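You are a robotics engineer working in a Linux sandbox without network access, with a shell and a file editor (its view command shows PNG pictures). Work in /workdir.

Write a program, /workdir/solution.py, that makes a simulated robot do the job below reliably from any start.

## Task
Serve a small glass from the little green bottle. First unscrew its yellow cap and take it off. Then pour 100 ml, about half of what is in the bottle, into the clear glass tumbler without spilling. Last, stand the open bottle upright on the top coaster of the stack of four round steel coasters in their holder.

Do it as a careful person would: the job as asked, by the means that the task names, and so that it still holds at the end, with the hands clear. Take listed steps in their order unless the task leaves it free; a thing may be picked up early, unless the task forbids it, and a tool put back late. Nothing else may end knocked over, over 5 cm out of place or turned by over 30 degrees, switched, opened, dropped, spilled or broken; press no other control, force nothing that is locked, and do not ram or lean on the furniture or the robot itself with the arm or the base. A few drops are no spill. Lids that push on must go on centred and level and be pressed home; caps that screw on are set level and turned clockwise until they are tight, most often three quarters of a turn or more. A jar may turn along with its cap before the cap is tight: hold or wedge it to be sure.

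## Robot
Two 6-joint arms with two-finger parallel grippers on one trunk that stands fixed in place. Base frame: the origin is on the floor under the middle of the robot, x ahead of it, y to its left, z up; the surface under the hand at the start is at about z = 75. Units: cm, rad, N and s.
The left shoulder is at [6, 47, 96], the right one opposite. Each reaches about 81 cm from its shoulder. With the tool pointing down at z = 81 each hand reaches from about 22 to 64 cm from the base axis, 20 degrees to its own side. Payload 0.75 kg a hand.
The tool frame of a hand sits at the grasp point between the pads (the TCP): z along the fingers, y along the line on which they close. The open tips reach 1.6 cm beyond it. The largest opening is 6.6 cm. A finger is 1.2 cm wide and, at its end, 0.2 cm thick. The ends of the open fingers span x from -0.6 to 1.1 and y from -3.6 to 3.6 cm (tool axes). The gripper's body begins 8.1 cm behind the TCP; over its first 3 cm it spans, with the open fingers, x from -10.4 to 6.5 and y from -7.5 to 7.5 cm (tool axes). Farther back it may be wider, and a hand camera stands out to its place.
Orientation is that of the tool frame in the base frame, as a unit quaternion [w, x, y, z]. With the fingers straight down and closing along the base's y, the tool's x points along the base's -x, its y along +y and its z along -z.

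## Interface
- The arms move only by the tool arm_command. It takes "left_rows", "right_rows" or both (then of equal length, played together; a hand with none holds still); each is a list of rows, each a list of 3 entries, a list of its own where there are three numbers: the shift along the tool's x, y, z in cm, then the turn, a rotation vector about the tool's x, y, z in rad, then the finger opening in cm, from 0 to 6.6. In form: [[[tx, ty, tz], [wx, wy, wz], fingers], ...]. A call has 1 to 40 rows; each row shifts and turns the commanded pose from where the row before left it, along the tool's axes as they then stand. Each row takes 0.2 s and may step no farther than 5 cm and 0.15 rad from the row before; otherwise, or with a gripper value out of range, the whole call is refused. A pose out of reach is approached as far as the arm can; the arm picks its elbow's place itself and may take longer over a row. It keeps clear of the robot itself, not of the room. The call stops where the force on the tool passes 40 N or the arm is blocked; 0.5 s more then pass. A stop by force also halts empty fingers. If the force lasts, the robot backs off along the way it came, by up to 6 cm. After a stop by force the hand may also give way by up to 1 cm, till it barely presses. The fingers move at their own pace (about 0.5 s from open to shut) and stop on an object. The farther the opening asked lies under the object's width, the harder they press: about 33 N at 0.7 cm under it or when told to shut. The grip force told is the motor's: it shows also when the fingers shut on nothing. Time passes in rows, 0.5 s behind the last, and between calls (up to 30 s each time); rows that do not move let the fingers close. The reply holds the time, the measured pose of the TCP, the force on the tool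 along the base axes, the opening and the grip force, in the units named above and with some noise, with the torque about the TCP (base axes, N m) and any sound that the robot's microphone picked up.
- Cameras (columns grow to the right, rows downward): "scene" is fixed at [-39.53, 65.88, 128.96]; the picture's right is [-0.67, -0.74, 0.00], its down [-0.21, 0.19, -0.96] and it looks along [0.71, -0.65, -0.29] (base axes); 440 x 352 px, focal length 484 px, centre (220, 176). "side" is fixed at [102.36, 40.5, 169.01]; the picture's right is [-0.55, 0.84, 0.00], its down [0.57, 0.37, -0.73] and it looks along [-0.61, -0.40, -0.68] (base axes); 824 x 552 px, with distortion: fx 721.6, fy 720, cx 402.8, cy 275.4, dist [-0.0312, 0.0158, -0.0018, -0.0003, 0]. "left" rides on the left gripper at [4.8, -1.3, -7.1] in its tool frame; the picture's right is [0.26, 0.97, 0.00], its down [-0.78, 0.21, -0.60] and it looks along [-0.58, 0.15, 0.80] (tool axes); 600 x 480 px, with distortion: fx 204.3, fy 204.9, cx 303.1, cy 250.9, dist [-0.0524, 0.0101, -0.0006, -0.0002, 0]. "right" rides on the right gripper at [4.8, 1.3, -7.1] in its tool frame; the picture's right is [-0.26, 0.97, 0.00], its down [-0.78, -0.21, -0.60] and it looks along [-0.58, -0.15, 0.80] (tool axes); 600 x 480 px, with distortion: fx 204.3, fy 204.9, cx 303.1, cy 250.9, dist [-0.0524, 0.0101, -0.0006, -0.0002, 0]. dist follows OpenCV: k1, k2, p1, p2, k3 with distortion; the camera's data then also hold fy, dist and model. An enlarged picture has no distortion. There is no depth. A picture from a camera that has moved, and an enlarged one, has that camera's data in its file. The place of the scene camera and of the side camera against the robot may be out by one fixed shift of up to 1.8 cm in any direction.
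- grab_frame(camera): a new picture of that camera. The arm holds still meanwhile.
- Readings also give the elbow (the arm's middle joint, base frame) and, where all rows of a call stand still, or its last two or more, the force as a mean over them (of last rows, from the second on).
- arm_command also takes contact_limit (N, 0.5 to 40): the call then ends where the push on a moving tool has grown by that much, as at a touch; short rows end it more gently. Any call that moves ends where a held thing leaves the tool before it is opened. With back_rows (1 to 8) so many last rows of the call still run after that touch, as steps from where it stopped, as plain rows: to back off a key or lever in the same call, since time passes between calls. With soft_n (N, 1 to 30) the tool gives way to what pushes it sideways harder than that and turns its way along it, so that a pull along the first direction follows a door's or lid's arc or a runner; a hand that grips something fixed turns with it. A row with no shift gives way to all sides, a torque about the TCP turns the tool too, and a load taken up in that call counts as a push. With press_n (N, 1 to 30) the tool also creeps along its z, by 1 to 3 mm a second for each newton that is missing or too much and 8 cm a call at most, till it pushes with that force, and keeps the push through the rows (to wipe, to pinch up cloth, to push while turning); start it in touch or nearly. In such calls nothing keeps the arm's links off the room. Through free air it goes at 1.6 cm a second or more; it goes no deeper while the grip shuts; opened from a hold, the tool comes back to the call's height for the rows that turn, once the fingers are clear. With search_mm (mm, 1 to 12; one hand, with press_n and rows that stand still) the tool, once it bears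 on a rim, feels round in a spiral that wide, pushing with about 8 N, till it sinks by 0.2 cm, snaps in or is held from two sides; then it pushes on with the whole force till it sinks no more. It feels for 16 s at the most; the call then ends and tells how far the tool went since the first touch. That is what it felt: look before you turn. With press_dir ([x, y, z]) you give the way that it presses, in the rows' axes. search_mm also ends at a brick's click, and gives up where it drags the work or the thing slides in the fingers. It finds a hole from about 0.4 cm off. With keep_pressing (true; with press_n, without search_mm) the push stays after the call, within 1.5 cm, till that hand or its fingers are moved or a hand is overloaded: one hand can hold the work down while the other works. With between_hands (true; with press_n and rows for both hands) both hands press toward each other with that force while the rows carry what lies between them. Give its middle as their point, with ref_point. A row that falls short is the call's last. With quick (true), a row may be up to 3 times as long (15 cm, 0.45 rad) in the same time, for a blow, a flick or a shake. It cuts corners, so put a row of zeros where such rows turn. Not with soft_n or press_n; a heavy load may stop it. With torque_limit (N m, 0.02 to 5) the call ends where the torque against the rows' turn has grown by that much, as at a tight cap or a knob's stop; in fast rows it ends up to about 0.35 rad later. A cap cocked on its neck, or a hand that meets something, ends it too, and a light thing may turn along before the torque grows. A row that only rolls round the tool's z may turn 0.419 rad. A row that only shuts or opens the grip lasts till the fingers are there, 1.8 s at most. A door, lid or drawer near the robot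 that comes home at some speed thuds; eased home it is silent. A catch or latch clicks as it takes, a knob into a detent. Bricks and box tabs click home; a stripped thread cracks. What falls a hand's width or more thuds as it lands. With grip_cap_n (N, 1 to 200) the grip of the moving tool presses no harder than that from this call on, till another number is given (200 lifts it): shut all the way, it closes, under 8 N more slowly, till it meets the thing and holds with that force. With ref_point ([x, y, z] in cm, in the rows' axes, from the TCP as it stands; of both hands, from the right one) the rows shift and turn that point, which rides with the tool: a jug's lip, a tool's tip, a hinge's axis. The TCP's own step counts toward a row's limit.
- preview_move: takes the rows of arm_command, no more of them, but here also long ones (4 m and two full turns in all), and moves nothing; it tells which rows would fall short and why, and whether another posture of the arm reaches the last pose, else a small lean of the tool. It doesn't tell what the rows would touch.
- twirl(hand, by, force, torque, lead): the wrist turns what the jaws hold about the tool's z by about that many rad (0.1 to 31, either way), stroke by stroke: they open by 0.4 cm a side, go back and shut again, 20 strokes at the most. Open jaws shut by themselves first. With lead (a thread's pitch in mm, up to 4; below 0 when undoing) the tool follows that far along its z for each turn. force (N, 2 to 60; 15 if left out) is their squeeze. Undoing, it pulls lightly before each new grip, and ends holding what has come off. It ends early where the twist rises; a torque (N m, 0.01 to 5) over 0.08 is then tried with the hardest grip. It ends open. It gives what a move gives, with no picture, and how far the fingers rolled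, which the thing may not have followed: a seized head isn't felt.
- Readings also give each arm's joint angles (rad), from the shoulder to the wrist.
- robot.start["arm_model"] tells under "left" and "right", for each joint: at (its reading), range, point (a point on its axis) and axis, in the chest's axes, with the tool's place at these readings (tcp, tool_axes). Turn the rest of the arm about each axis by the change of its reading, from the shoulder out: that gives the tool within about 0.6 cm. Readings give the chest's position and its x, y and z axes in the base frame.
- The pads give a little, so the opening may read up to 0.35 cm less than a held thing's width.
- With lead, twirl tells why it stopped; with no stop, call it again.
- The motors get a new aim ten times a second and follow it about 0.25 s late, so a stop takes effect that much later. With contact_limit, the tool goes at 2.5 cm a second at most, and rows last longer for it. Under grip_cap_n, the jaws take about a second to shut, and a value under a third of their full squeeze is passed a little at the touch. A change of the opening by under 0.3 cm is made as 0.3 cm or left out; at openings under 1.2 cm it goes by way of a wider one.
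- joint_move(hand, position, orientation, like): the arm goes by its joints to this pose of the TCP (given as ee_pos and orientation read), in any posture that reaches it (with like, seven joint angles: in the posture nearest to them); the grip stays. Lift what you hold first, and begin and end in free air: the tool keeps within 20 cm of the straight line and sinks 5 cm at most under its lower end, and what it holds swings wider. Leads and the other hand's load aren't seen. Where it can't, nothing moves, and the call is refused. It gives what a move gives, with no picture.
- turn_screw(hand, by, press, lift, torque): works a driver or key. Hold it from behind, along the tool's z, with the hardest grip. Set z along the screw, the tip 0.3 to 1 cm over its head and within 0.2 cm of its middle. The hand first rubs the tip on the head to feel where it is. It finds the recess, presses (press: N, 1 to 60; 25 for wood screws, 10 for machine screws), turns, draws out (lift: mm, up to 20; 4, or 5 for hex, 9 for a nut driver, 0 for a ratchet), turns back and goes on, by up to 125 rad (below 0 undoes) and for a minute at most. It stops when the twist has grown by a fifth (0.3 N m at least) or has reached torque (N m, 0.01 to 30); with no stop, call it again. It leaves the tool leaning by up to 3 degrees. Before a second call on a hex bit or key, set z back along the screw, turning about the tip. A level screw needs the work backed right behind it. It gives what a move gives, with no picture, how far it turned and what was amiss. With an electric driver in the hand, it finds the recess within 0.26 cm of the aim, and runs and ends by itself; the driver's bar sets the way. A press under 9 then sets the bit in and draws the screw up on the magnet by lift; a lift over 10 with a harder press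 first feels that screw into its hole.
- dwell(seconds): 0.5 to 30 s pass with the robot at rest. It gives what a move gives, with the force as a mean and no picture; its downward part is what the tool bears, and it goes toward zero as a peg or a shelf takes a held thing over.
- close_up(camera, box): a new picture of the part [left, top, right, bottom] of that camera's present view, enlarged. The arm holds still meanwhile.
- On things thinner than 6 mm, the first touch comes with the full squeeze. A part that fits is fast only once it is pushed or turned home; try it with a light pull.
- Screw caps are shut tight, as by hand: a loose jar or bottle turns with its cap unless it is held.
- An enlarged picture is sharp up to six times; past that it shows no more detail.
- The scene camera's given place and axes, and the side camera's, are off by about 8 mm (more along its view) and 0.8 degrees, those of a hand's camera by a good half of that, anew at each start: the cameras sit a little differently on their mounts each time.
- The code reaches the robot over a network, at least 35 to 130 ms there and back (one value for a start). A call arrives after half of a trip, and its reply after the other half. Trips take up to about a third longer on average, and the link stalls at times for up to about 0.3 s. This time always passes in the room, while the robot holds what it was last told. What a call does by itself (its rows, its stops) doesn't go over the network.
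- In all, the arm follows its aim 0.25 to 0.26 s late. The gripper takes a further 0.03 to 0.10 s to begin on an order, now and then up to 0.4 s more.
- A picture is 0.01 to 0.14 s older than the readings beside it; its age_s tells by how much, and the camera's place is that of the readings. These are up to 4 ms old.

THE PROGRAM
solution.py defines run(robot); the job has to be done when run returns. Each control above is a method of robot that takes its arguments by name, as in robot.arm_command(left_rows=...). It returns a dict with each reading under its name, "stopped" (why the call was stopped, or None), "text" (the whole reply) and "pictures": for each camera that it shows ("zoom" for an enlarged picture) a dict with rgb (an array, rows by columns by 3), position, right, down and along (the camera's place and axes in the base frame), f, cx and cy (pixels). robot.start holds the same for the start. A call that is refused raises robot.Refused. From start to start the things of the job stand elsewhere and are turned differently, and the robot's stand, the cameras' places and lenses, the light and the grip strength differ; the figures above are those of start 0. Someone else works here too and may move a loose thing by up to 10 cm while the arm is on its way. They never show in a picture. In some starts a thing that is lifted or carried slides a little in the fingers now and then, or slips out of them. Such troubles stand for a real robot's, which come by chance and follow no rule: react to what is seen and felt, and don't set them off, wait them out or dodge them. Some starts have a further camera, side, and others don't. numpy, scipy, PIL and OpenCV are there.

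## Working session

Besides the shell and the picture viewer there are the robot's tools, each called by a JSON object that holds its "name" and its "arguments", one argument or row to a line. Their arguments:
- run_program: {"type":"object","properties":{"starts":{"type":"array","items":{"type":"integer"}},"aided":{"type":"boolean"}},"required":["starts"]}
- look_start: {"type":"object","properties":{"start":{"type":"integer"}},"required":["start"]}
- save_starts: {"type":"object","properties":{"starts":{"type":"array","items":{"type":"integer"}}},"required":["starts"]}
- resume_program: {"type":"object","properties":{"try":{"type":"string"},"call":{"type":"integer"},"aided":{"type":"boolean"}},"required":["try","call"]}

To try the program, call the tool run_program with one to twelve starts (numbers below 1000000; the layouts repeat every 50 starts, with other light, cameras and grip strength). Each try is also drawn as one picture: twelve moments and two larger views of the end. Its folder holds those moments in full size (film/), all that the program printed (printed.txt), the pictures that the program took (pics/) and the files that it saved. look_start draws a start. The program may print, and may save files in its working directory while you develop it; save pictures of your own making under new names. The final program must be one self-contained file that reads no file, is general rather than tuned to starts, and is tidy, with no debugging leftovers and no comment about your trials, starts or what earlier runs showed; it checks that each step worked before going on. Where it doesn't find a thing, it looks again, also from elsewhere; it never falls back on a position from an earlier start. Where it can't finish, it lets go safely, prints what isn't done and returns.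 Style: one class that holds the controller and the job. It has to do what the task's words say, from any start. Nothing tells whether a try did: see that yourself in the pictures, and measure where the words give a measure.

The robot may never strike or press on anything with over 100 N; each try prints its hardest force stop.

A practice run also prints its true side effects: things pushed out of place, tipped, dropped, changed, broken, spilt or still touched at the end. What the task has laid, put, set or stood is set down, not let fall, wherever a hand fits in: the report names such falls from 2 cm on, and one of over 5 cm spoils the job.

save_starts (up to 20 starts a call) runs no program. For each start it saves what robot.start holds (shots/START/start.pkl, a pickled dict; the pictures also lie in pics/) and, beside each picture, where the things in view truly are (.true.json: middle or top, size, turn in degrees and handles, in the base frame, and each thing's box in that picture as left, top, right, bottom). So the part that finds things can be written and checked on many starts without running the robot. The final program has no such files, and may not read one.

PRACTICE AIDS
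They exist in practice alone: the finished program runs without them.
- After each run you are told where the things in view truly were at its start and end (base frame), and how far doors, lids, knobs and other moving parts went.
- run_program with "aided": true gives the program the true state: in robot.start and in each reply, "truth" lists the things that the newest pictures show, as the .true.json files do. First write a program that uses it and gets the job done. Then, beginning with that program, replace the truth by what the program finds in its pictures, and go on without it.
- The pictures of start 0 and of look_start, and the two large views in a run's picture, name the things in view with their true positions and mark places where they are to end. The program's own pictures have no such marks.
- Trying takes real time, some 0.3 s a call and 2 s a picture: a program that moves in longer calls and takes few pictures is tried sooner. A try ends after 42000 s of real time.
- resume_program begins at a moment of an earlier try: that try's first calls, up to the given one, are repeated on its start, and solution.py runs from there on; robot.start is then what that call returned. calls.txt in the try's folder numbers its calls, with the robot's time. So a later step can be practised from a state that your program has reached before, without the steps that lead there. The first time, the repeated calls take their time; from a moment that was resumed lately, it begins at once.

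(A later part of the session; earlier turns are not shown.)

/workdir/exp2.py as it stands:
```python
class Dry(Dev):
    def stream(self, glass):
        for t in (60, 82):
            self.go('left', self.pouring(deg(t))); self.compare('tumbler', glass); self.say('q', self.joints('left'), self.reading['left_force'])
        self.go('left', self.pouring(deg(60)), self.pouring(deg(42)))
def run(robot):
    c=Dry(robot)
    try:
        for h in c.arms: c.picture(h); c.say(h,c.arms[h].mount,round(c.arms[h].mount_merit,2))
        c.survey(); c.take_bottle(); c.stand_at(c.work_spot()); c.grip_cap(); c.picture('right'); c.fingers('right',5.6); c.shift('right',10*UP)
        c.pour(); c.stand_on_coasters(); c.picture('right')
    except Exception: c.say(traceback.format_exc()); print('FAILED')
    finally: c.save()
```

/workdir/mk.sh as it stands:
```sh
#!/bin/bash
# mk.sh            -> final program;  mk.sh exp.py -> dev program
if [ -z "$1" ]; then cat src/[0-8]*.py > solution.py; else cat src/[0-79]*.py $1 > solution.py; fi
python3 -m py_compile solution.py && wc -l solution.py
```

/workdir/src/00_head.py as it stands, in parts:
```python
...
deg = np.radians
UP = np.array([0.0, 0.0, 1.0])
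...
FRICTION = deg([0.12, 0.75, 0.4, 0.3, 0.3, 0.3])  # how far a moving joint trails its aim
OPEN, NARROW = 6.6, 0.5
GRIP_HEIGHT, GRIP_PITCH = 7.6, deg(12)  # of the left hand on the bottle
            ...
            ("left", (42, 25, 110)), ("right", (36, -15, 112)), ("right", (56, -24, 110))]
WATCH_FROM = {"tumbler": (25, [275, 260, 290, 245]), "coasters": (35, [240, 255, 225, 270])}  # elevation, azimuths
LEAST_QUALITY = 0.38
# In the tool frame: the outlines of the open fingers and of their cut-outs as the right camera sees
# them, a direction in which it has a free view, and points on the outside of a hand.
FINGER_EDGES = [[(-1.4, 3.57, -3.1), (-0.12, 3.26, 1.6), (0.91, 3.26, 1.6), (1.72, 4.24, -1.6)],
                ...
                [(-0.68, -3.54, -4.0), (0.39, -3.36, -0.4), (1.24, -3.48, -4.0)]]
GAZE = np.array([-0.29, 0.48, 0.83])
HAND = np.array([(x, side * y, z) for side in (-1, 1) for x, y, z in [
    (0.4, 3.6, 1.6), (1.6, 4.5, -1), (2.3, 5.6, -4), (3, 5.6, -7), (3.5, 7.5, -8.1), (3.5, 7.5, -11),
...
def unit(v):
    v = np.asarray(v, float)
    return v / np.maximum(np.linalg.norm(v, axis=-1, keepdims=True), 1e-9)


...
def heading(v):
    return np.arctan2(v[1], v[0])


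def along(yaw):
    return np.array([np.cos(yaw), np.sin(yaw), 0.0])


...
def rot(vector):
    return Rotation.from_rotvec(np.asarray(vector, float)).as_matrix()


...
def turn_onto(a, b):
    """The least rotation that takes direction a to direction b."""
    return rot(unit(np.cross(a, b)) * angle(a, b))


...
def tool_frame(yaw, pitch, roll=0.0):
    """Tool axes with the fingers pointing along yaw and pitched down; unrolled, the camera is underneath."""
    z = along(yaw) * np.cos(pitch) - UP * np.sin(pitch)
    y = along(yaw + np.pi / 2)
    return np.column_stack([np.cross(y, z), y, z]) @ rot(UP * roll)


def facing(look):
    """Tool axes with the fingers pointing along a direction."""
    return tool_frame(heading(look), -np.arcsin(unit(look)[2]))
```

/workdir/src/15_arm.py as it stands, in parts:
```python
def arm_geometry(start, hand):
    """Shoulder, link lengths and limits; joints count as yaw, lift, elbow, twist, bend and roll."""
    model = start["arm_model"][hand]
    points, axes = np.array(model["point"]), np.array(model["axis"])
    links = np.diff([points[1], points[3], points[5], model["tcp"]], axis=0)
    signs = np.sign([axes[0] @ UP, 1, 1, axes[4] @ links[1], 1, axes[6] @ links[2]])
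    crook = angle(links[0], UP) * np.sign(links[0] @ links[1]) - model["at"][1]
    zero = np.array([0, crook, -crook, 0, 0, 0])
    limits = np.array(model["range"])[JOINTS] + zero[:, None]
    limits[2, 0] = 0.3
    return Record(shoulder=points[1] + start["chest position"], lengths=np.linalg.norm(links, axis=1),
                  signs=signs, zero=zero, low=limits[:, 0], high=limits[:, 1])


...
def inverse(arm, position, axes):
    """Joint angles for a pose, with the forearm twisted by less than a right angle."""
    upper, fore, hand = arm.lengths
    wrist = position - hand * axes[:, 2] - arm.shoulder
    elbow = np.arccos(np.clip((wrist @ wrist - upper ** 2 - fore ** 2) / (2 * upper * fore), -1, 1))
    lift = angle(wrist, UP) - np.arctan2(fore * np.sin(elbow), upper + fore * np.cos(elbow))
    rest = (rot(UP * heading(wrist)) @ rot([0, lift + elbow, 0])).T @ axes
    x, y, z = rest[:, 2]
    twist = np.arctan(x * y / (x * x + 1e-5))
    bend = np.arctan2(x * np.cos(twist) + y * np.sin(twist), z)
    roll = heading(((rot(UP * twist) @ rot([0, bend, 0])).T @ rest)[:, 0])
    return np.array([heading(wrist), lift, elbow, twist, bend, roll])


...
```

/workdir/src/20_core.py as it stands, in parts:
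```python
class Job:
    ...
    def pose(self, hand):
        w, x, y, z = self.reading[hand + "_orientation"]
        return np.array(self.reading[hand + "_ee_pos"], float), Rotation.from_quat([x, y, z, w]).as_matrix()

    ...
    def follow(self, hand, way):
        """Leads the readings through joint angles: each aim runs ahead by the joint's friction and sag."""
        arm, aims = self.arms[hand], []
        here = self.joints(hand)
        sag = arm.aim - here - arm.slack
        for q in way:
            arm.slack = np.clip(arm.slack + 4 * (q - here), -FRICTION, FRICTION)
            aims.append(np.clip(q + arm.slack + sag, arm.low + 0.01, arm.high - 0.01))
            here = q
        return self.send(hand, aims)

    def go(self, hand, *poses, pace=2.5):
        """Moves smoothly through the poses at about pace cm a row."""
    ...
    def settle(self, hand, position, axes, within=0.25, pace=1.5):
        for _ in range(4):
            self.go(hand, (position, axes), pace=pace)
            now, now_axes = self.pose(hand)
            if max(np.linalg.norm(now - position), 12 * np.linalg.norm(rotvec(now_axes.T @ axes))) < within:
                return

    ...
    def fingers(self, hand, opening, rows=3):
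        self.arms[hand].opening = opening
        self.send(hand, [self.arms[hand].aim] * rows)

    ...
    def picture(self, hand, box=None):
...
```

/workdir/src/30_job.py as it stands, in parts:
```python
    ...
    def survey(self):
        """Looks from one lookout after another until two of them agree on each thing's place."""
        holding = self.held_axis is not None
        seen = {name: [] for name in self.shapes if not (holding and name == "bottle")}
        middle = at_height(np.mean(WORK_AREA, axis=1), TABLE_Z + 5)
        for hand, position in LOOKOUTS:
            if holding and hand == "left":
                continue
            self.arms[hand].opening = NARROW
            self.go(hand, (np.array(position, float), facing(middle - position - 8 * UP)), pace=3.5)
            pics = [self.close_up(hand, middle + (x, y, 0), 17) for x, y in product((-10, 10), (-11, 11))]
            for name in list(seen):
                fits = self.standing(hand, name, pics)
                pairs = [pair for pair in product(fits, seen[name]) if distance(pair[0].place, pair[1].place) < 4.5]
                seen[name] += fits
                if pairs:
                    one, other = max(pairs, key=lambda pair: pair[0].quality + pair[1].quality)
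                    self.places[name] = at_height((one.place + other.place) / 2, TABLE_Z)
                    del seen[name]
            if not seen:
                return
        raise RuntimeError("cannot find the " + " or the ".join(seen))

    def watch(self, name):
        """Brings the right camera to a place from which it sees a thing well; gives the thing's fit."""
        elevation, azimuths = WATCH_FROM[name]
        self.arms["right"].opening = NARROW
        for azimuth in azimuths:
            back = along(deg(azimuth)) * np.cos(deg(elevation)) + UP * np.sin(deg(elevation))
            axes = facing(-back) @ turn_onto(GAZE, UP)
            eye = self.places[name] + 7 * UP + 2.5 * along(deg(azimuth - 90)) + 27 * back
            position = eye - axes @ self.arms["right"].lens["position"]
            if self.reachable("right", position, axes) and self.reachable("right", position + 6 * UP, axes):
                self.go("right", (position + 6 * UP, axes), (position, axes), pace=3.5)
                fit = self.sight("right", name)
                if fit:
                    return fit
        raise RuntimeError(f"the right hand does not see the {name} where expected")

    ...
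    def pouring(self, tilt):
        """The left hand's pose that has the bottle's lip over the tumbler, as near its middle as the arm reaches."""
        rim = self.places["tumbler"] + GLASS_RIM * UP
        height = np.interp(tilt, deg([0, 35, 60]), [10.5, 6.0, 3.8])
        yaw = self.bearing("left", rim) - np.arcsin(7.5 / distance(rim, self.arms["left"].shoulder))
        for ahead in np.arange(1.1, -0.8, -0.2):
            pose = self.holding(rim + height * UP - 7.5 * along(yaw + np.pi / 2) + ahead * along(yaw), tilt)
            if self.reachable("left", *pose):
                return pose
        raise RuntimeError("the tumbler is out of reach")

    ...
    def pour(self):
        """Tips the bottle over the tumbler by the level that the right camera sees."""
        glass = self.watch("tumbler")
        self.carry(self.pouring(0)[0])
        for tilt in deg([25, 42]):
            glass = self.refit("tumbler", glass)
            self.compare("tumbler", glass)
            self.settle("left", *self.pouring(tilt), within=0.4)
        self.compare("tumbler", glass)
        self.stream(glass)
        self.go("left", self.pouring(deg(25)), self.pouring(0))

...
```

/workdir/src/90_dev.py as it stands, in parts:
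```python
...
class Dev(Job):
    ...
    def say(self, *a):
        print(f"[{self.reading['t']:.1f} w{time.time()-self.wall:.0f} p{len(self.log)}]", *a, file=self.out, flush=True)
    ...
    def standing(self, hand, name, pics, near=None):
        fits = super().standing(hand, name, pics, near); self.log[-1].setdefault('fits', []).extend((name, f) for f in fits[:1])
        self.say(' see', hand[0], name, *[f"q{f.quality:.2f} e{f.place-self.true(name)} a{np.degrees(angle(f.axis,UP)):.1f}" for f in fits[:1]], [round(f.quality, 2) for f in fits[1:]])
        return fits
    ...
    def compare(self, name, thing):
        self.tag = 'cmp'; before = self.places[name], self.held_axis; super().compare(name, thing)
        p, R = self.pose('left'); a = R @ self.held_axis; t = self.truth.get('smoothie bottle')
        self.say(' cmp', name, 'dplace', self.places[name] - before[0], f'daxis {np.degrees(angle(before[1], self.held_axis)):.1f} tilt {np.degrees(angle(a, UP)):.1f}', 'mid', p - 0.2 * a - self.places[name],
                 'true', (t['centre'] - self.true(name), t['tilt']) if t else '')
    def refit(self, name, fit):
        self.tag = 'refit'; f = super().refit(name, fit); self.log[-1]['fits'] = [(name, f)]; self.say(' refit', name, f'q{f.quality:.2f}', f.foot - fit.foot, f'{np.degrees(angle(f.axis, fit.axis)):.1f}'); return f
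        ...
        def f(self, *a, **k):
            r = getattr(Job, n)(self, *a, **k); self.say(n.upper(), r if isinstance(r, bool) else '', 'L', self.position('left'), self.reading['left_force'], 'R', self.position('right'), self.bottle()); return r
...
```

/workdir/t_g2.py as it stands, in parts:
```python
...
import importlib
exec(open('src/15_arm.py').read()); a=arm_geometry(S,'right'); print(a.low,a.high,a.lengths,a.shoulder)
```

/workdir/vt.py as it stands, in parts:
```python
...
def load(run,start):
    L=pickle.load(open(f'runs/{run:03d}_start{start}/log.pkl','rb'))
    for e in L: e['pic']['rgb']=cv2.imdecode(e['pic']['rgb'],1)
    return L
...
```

```bash
cd /workdir; python3 - <<'E'
import re
s=open('src/00_head.py').read()
s=s.replace("OPEN, NARROW = 6.6, 0.5","OPEN = 6.6")
s=s.replace("GAZE = np.array([-0.29, 0.48, 0.83])\n","").replace("# them, a direction in which it has a free view, and points on the outside of a hand.","# them, and points on the outside of a hand.")
s=s.replace('''(25, [275, 260, 290, 245]), "coasters": (35, [240, 255, 225, 270])}''','''(25, [262, 250, 238, 272]), "coasters": (33, [245, 230, 260, 275])}''')
s=s.replace('''def facing(look):
    """Tool axes with the fingers pointing along a direction."""
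    return tool_frame(heading(look), -np.arcsin(unit(look)[2]))
''','''def facing(look, turn=0.0):
    """Tool axes that put a direction in the free part of the camera's view, under the fingers."""
    return tool_frame(heading(look) + turn, deg(4) - np.arcsin(unit(look)[2]))
''')
open('src/00_head.py','w').write(s)
s=open('src/15_arm.py').read()
s=s.replace("limits[2, 0] = 0.3","limits[2, 0] = 0.55  # with a straighter elbow, friction alone reads as an overload")
s=s.replace("signs=signs, zero=zero, low=limits[:, 0], high=limits[:, 1])","signs=signs, zero=zero, low=limits[:, 0], high=limits[:, 1], twist=deg(40) * (hand == \"right\"))")
s=s.replace("with the forearm twisted by less than a right angle","with the forearm within a right angle of its usual twist")
s=s.replace("rot([0, lift + elbow, 0])).T @ axes","rot([0, lift + elbow, 0]) @ rot(UP * arm.twist)).T @ axes").replace("lift, elbow, twist, bend, roll])","lift, elbow, arm.twist + twist, bend, roll])")
open('src/15_arm.py','w').write(s)
s=open('src/20_core.py').read()
s=s.replace("aims.append(np.clip(q + arm.slack + sag, arm.low + 0.01, arm.high - 0.01))","aims.append(np.clip(q + arm.slack + sag, arm.low - 0.04, arm.high + 0.04))")
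open('src/20_core.py','w').write(s)
s=open('src/30_job.py').read()
s=s.replace('''            self.arms[hand].opening = NARROW
            self.go(hand, (np.array(position, float), facing(middle - position - 8 * UP)), pace=3.5)
''','''            self.go(hand, (np.array(position, float), facing(middle - position)), pace=3.5)
            self.picture(hand)
''')
s=s.replace('''        self.arms["right"].opening = NARROW
''','''        self.arms["right"].opening = OPEN
''')
s=s.replace('''            axes = facing(-back) @ turn_onto(GAZE, UP)
            eye = self.places[name] + 7 * UP + 2.5 * along(deg(azimuth - 90)) + 27 * back
            position = eye - axes @ self.arms["right"].lens["position"]
''','''            axes = facing(-back, deg(13))
            position = self.places[name] + 7 * UP + 31 * back - axes @ self.arms["right"].lens["position"]
''')
s=s.replace("deg([0, 35, 60]), [10.5, 6.0, 3.8]","deg([0, 30, 45, 60]), [10.5, 7.5, 5.0, 3.8]")
s=s.replace('''        for tilt in deg([25, 42]):
            glass = self.refit("tumbler", glass)
            self.compare("tumbler", glass)
            self.settle("left", *self.pouring(tilt), within=0.4)
        self.compare("tumbler", glass)
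''','''        for tilt in deg([30, 43]):
            self.settle("left", *self.pouring(tilt), within=0.4)
            glass = self.refit("tumbler", glass)
            self.compare("tumbler", glass)
''')
open('src/30_job.py','w').write(s)
s=open('src/90_dev.py').read()
s=s.replace("[round(f.quality, 2) for f in fits[1:]]","*[f'{f.quality:.2f}' for f in fits[1:]]")
s=s.replace('''        p, R = self.pose('left'); a =''','''        self.log[-1]['fits'] = [(name, thing), ('bottle', LAST[0])]
        p, R = self.pose('left'); a =''').replace("self.say(' cmp', name,","self.say(' cmp', name, f'q{LAST[0].quality:.2f}',")
s+='''LAST = [None]; _find = find_shape
def find_shape(*a, **k):
    r = _find(*a, **k); LAST[0] = r[0] if r else None; return r
'''
open('src/90_dev.py','w').write(s)
E
python3 -c "
import pickle;S=pickle.load(open('shots/2/start.pkl','rb'));print(S['arm_model']['left']['range'])"; ./mk.sh exp2.py
```

```text
[[-3.05433, 3.05433], [-1.81514, 1.22173], [0.0, 0.0], [0.03491, 3.10669], [-3.05433, 3.05433], [-1.8326, 2.19911], [-3.05433, 3.05433]]
869 solution.py
```

```bash
cd /workdir; sed -i 's/aims.append(np.clip(q + arm.slack + sag, arm.low - 0.04, arm.high + 0.04))/aims.append(q + arm.slack + sag)/' src/20_core.py; ./mk.sh exp2.py
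```

```text
869 solution.py
```

{"name": "run_program", "arguments": {
  "starts": [0,25],
  "aided": true
}}

```text
start 0: the program ran to its end; ended at 106 s after 73 calls; force stops 4, the hardest at 40 N; side effects: smoothie bottle is still touched; picture: runs/013_start0/film.png
truly, at the start (base frame, cm): smoothie bottle middle [49.3, 3.4, 82.4], turned 49.0 degrees; tumbler middle [44.4, -10.3, 79.6], turned 45.0 degrees; steel coaster middle [46.0, 14.0, 77.7], turned -90.0 degrees; lid middle [49.3, 3.4, 89.4], turned 49.0 degrees; paper tissue middle [27.3, 37.5, 87.3], its own corners [[26.3, 39.9, 81.0], [28.1, 34.9, 81.0], [28.4, 34.6, 93.5], [26.4, 40.6, 93.5]], 5% lying open; steel coaster middle [46.0, 14.0, 77.0], turned -90.0 degrees; steel coaster middle [46.0, 14.0, 76.3], turned -90.0 degrees; steel coaster middle [46.0, 14.0, 75.6], turned -90.0 degrees; coaster holder middle [46.0, 14.0, 76.8], turned -90.0 degrees; tissue box middle [27.2, 37.5, 81.4], turned -70.0 degrees; marble paperweight middle [63.5, 21.9, 78.6], turned -80.0 degrees
truly, at the end (base frame, cm): smoothie bottle middle [38.3, -14.9, 85.2], turned 1.0 degrees; tumbler middle [44.5, -10.3, 79.6], turned 45.0 degrees; steel coaster middle [46.0, 14.0, 77.7], turned -90.0 degrees; lid middle [40.6, -13.6, 91.7], turned 1.0 degrees; steel coaster middle [46.0, 14.0, 77.0], turned -90.0 degrees; steel coaster middle [46.0, 14.0, 76.3], turned -90.0 degrees; steel coaster middle [46.0, 14.0, 75.6], turned -90.0 degrees; coaster holder middle [46.0, 14.0, 76.8], turned -90.0 degrees; near keyboard ctrl key middle [76.3, 1.2, 76.9], slid to -0.0 (shut 0.0, open 0.4); near keyboard shift key middle [77.2, 3.2, 76.9], slid to -0.0 (shut 0.0, open 0.4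); near keyboard caps key middle [76.7, 5.1, 77.0], slid to -0.0 (shut 0.0, open 0.4); near keyboard fn key middle [78.6, 1.3, 76.9], slid to -0.0 (shut 0.0, open 0.4); near keyboard tab key middle [76.4, 6.9, 77.0], slid to -0.0 (shut 0.0, open 0.4)
truly, parts that move: near keyboard escape key slides from 0 (shut) to 4 (open) mm: -0 at the start, -0 to -0 on the way, -0 at the end; near keyboard accent key slides from 0 (shut) to 4 (open) mm: -0 at the start, -0 to -0 on the way, -0 at the end; near keyboard tab key slides from 0 (shut) to 4 (open) mm: -0 at the start, -0 to -0 on the way, -0 at the end; near keyboard caps key slides from 0 (shut) to 4 (open) mm: -0 at the start, -0 to -0 on the way, -0 at the end; near keyboard ctrl key slides from 0 (shut) to 4 (open) mm: -0 at the start, -0 to -0 on the way, -0 at the end; near keyboard shift key slides from 0 (shut) to 4 (open) mm: -0 at the start, -0 to -0 on the way, -0 at the end; near keyboard function one key slides from 0 (shut) to 4 (open) mm: -0 at the start, -0 to -0 on the way, -0 at the end; near keyboard space key slides from 0 (shut) to 4 (open) mm: -0 at the start, -0 to -0 on the way, -0 at the end
FAILED

start 25: the program ran to its end; ended at 36 s after 26 calls; force stops 0; side effects: smoothie bottle is still touched; picture: runs/013_start25/film.png
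truly, at the start (base frame, cm): smoothie bottle middle [42.2, -6.5, 82.4], turned -54.0 degrees; tumbler middle [57.4, -10.9, 79.6], turned 151.0 degrees; steel coaster middle [46.0, 14.0, 77.7], turned -90.0 degrees; lid middle [42.2, -6.5, 89.4], turned -54.0 degrees; steel coaster middle [46.0, 14.0, 77.0], turned -90.0 degrees; steel coaster middle [46.0, 14.0, 76.3], turned -90.0 degrees; steel coaster middle [46.0, 14.0, 75.6], turned -90.0 degrees; coaster holder middle [46.0, 14.0, 76.8], turned -90.0 degrees; paper tissue middle [27.3, 37.5, 87.3], its own corners [[26.3, 39.9, 81.0], [28.1, 34.9, 81.0], [28.4, 34.6, 93.5], [26.4, 40.6, 93.5]], 5% lying open; tissue box middle [27.2, 37.5, 81.4], turned -70.0 degrees
truly, at the end (base frame, cm): smoothie bottle middle [42.3, -6.4, 82.4], turned -54.0 degrees; tumbler middle [57.4, -10.9, 79.6], turned 151.0 degrees; steel coaster middle [46.0, 14.0, 77.7], turned -90.0 degrees; lid middle [42.3, -6.4, 89.4], turned -54.0 degrees; steel coaster middle [46.0, 14.0, 77.0], turned -90.0 degrees; steel coaster middle [46.0, 14.0, 76.3], turned -90.0 degrees; steel coaster middle [46.0, 14.0, 75.6], turned -90.0 degrees; coaster holder middle [46.0, 14.0, 76.8], turned -90.0 degrees; marble paperweight middle [68.8, 16.0, 78.6], turned -80.0 degrees; near keyboard ctrl key middle [81.6, -4.7, 76.9], slid to -0.0 (shut 0.0, open 0.4); near keyboard accent key middle [81.2, 2.9, 77.1], slid to -0.0 (shut 0.0, open 0.4); near keyboard caps key middle [82.0, -0.8, 77.0], slid to -0.0 (shut 0.0, open 0.4); near keyboard tab key middle [81.7, 1.0, 77.0], slid to -0.0 (shut 0.0, open 0.4); near keyboard shift key middle [82.5, -2.7, 76.9], slid to -0.0 (shut 0.0, open 0.4); near keyboard escape key middle [81.2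, 5.4, 77.2], slid to -0.0 (shut 0.0, open 0.4); near keyboard fn key middle [83.9, -4.6, 76.9], slid to -0.0 (shut 0.0, open 0.4)
truly, parts that move: near keyboard accent key slides from 0 (shut) to 4 (open) mm: -0 at the start, -0 to -0 on the way, -0 at the end; near keyboard ctrl key slides from 0 (shut) to 4 (open) mm: -0 at the start, -0 to -0 on the way, -0 at the end; near keyboard escape key slides from 0 (shut) to 4 (open) mm: -0 at the start, -0 to -0 on the way, -0 at the end; near keyboard tab key slides from 0 (shut) to 4 (open) mm: -0 at the start, -0 to -0 on the way, -0 at the end; near keyboard caps key slides from 0 (shut) to 4 (open) mm: -0 at the start, -0 to -0 on the way, -0 at the end; near keyboard shift key slides from 0 (shut) to 4 (open) mm: -0 at the start, -0 to -0 on the way, -0 at the end; near keyboard fn key slides from 0 (shut) to 4 (open) mm: -0 at the start, -0 to -0 on the way, -0 at the end
FAILED
```

```bash
cd /workdir; for s in 0 25; do sed -n '/GRIP_CAP/,$p' runs/013_start$s/notes.txt | cut -c1-230; done
```

```text
[67.5 w134 p20] GRIP_CAP  L [34.98 -2.07 82.41] [5.5, -1.8, 7.3] R [33.15 -3.3  90.38] B[33.2, -2.9, 82.4] tilt 0
[68.9 w138 p21]  fingers right 5.6 5.58 at [33.1  -3.26 90.38] moved [-0.05  0.04  0.  ] B[33.2, -2.9, 82.4] tilt 0 lid [33.2, -2.9, 89.4]
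[81.7 w166 p22]  see r tumbler q0.47 e[ 1.31 -0.52  0.74] a2.5
[81.7 w166 p22] WATCH  L [34.96 -2.06 82.4 ] [5.2, -1.9, 9.5] R [ 42.14 -28.28  96.16] B[33.2, -2.9, 82.4] tilt 0
[88.7 w181 p22] CARRY  L [ 39.89 -15.04  95.2 ] [-1.9, 4.3, 1.5] R [ 42.14 -28.33  95.96] B[38.4, -15.6, 95.3] tilt 2
[91.4 w187 p23]  refit tumbler q0.44 [ 0.   -0.04  0.01] 0.2
[91.4 w188 p24]  cmp tumbler q0.57 dplace [ 0.46  0.79 -0.12] daxis 4.8 tilt 27.3 mid [-6.53 -5.35 16.63] true (array([-6.4, -5.7, 16.8]), 28)
[93.7 w192 p25]  refit tumbler q0.46 [ 0.01 -0.    0.  ] 0.0
[93.7 w193 p26]  cmp tumbler q0.55 dplace [ 0.17 -0.06  0.02] daxis 1.4 tilt 42.0 mid [-6.3  -4.79 14.61] true (array([-6.1, -5.2, 14.7]), 44)
[95.6 w198 p27]  cmp tumbler q0.51 dplace [ 0.03 -0.12  0.03] daxis 1.5 tilt 58.3 mid [-6.18 -4.53 12.64] true (array([-6. , -5.1, 12.8]), 60)
[95.6 w198 p27] q [-1.06  1.11  1.14  0.01 -0.51 -1.13] [-9.0, 16.8, 3.1]
[97.6 w202 p28]  cmp tumbler q0.56 dplace [ 0.11 -0.07 -0.  ] daxis 2.0 tilt 82.7 mid [-6.19 -4.67 13.07] true (array([-5.9, -5.4, 13.3]), 83)
[97.6 w202 p28] q [-1.06  1.12  1.13 -0.01 -0.55 -1.52] [-7.7, 16.6, 4.3]
[101.5 w209 p28] STOP arm_command stopped in row 3 (left hand): the force on the tool passed its limit at 40 N (the readings are from after the stop); the commanded pose is now the measured one t: 101.5 left_ee_pos: [40.27, -14.48
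[102.8 w211 p28] STOP arm_command stopped in row 4 (left hand): the force on the tool passed its limit at 40 N (the readings are from after the stop); the commanded pose is now the measured one t: 102.8 left_ee_pos: [39.92, -14.27
[104.4 w214 p28] STOP arm_command stopped in row 5 (left hand): the force on the tool passed its limit at 40 N (the readings are from after the stop); the commanded pose is now the measured one t: 104.4 left_ee_pos: [40.26, -14.15
[105.8 w217 p28] STOP arm_command stopped in row 5 (left hand): the force on the tool passed its limit at 40 N (the readings are from after the stop); the commanded pose is now the measured one t: 105.8 left_ee_pos: [40.02, -14.19
[105.8 w217 p28] Traceback (most recent call last):
  File "solution.py", line 867, in run
    c.pour(); c.stand_on_coasters(); c.picture('right')
    ~~~~~~^^
  File "solution.py", line 851, in f
    r = getattr(Job, n)(self, *a, **k); self.say(n.upper(), r if isinstance(r, bool) else '', 'L', self.position('left'), self.reading['left_force'], 'R', self.position('right'), self.bottle()); return r
  File "solution.py", line 768, in pour
    self.go("left", self.pouring(deg(25)), self.pouring(0))
    ~~~~~~~^^^^^^^^^^^^^^^^^^^^^^^^^^^^^^^^^^^^^^^^^^^^^^^^
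  File "solution.py", line 466, in go
    raise RuntimeError(f"the {hand} arm is blocked")
RuntimeError: the left arm is blocked
```

```bash
cd /workdir && ls && wc src/*.py
```

```text
__pycache__
base.py
dev.py
exp.py
exp1.py
exp2.py
exp3.py
mk.sh
mont.py
pics
pics.py
runs
shots
solution.py
src
start0
t_d.py
t_f.py
t_f2.py
t_g.py
t_g2.py
t_k.py
t_m.py
t_m2.py
t_mm.py
t_n.py
t_p.py
t_q.py
t_s.py
tab.py
v
vt.py
  113   675  4838 src/00_head.py
  216  1610 11823 src/10_vision.py
   40   310  2147 src/15_arm.py
  157   857  7604 src/20_core.py
  265  1704 14476 src/30_job.py
   65   442  4550 src/90_dev.py
  856  5598 45438 total
```

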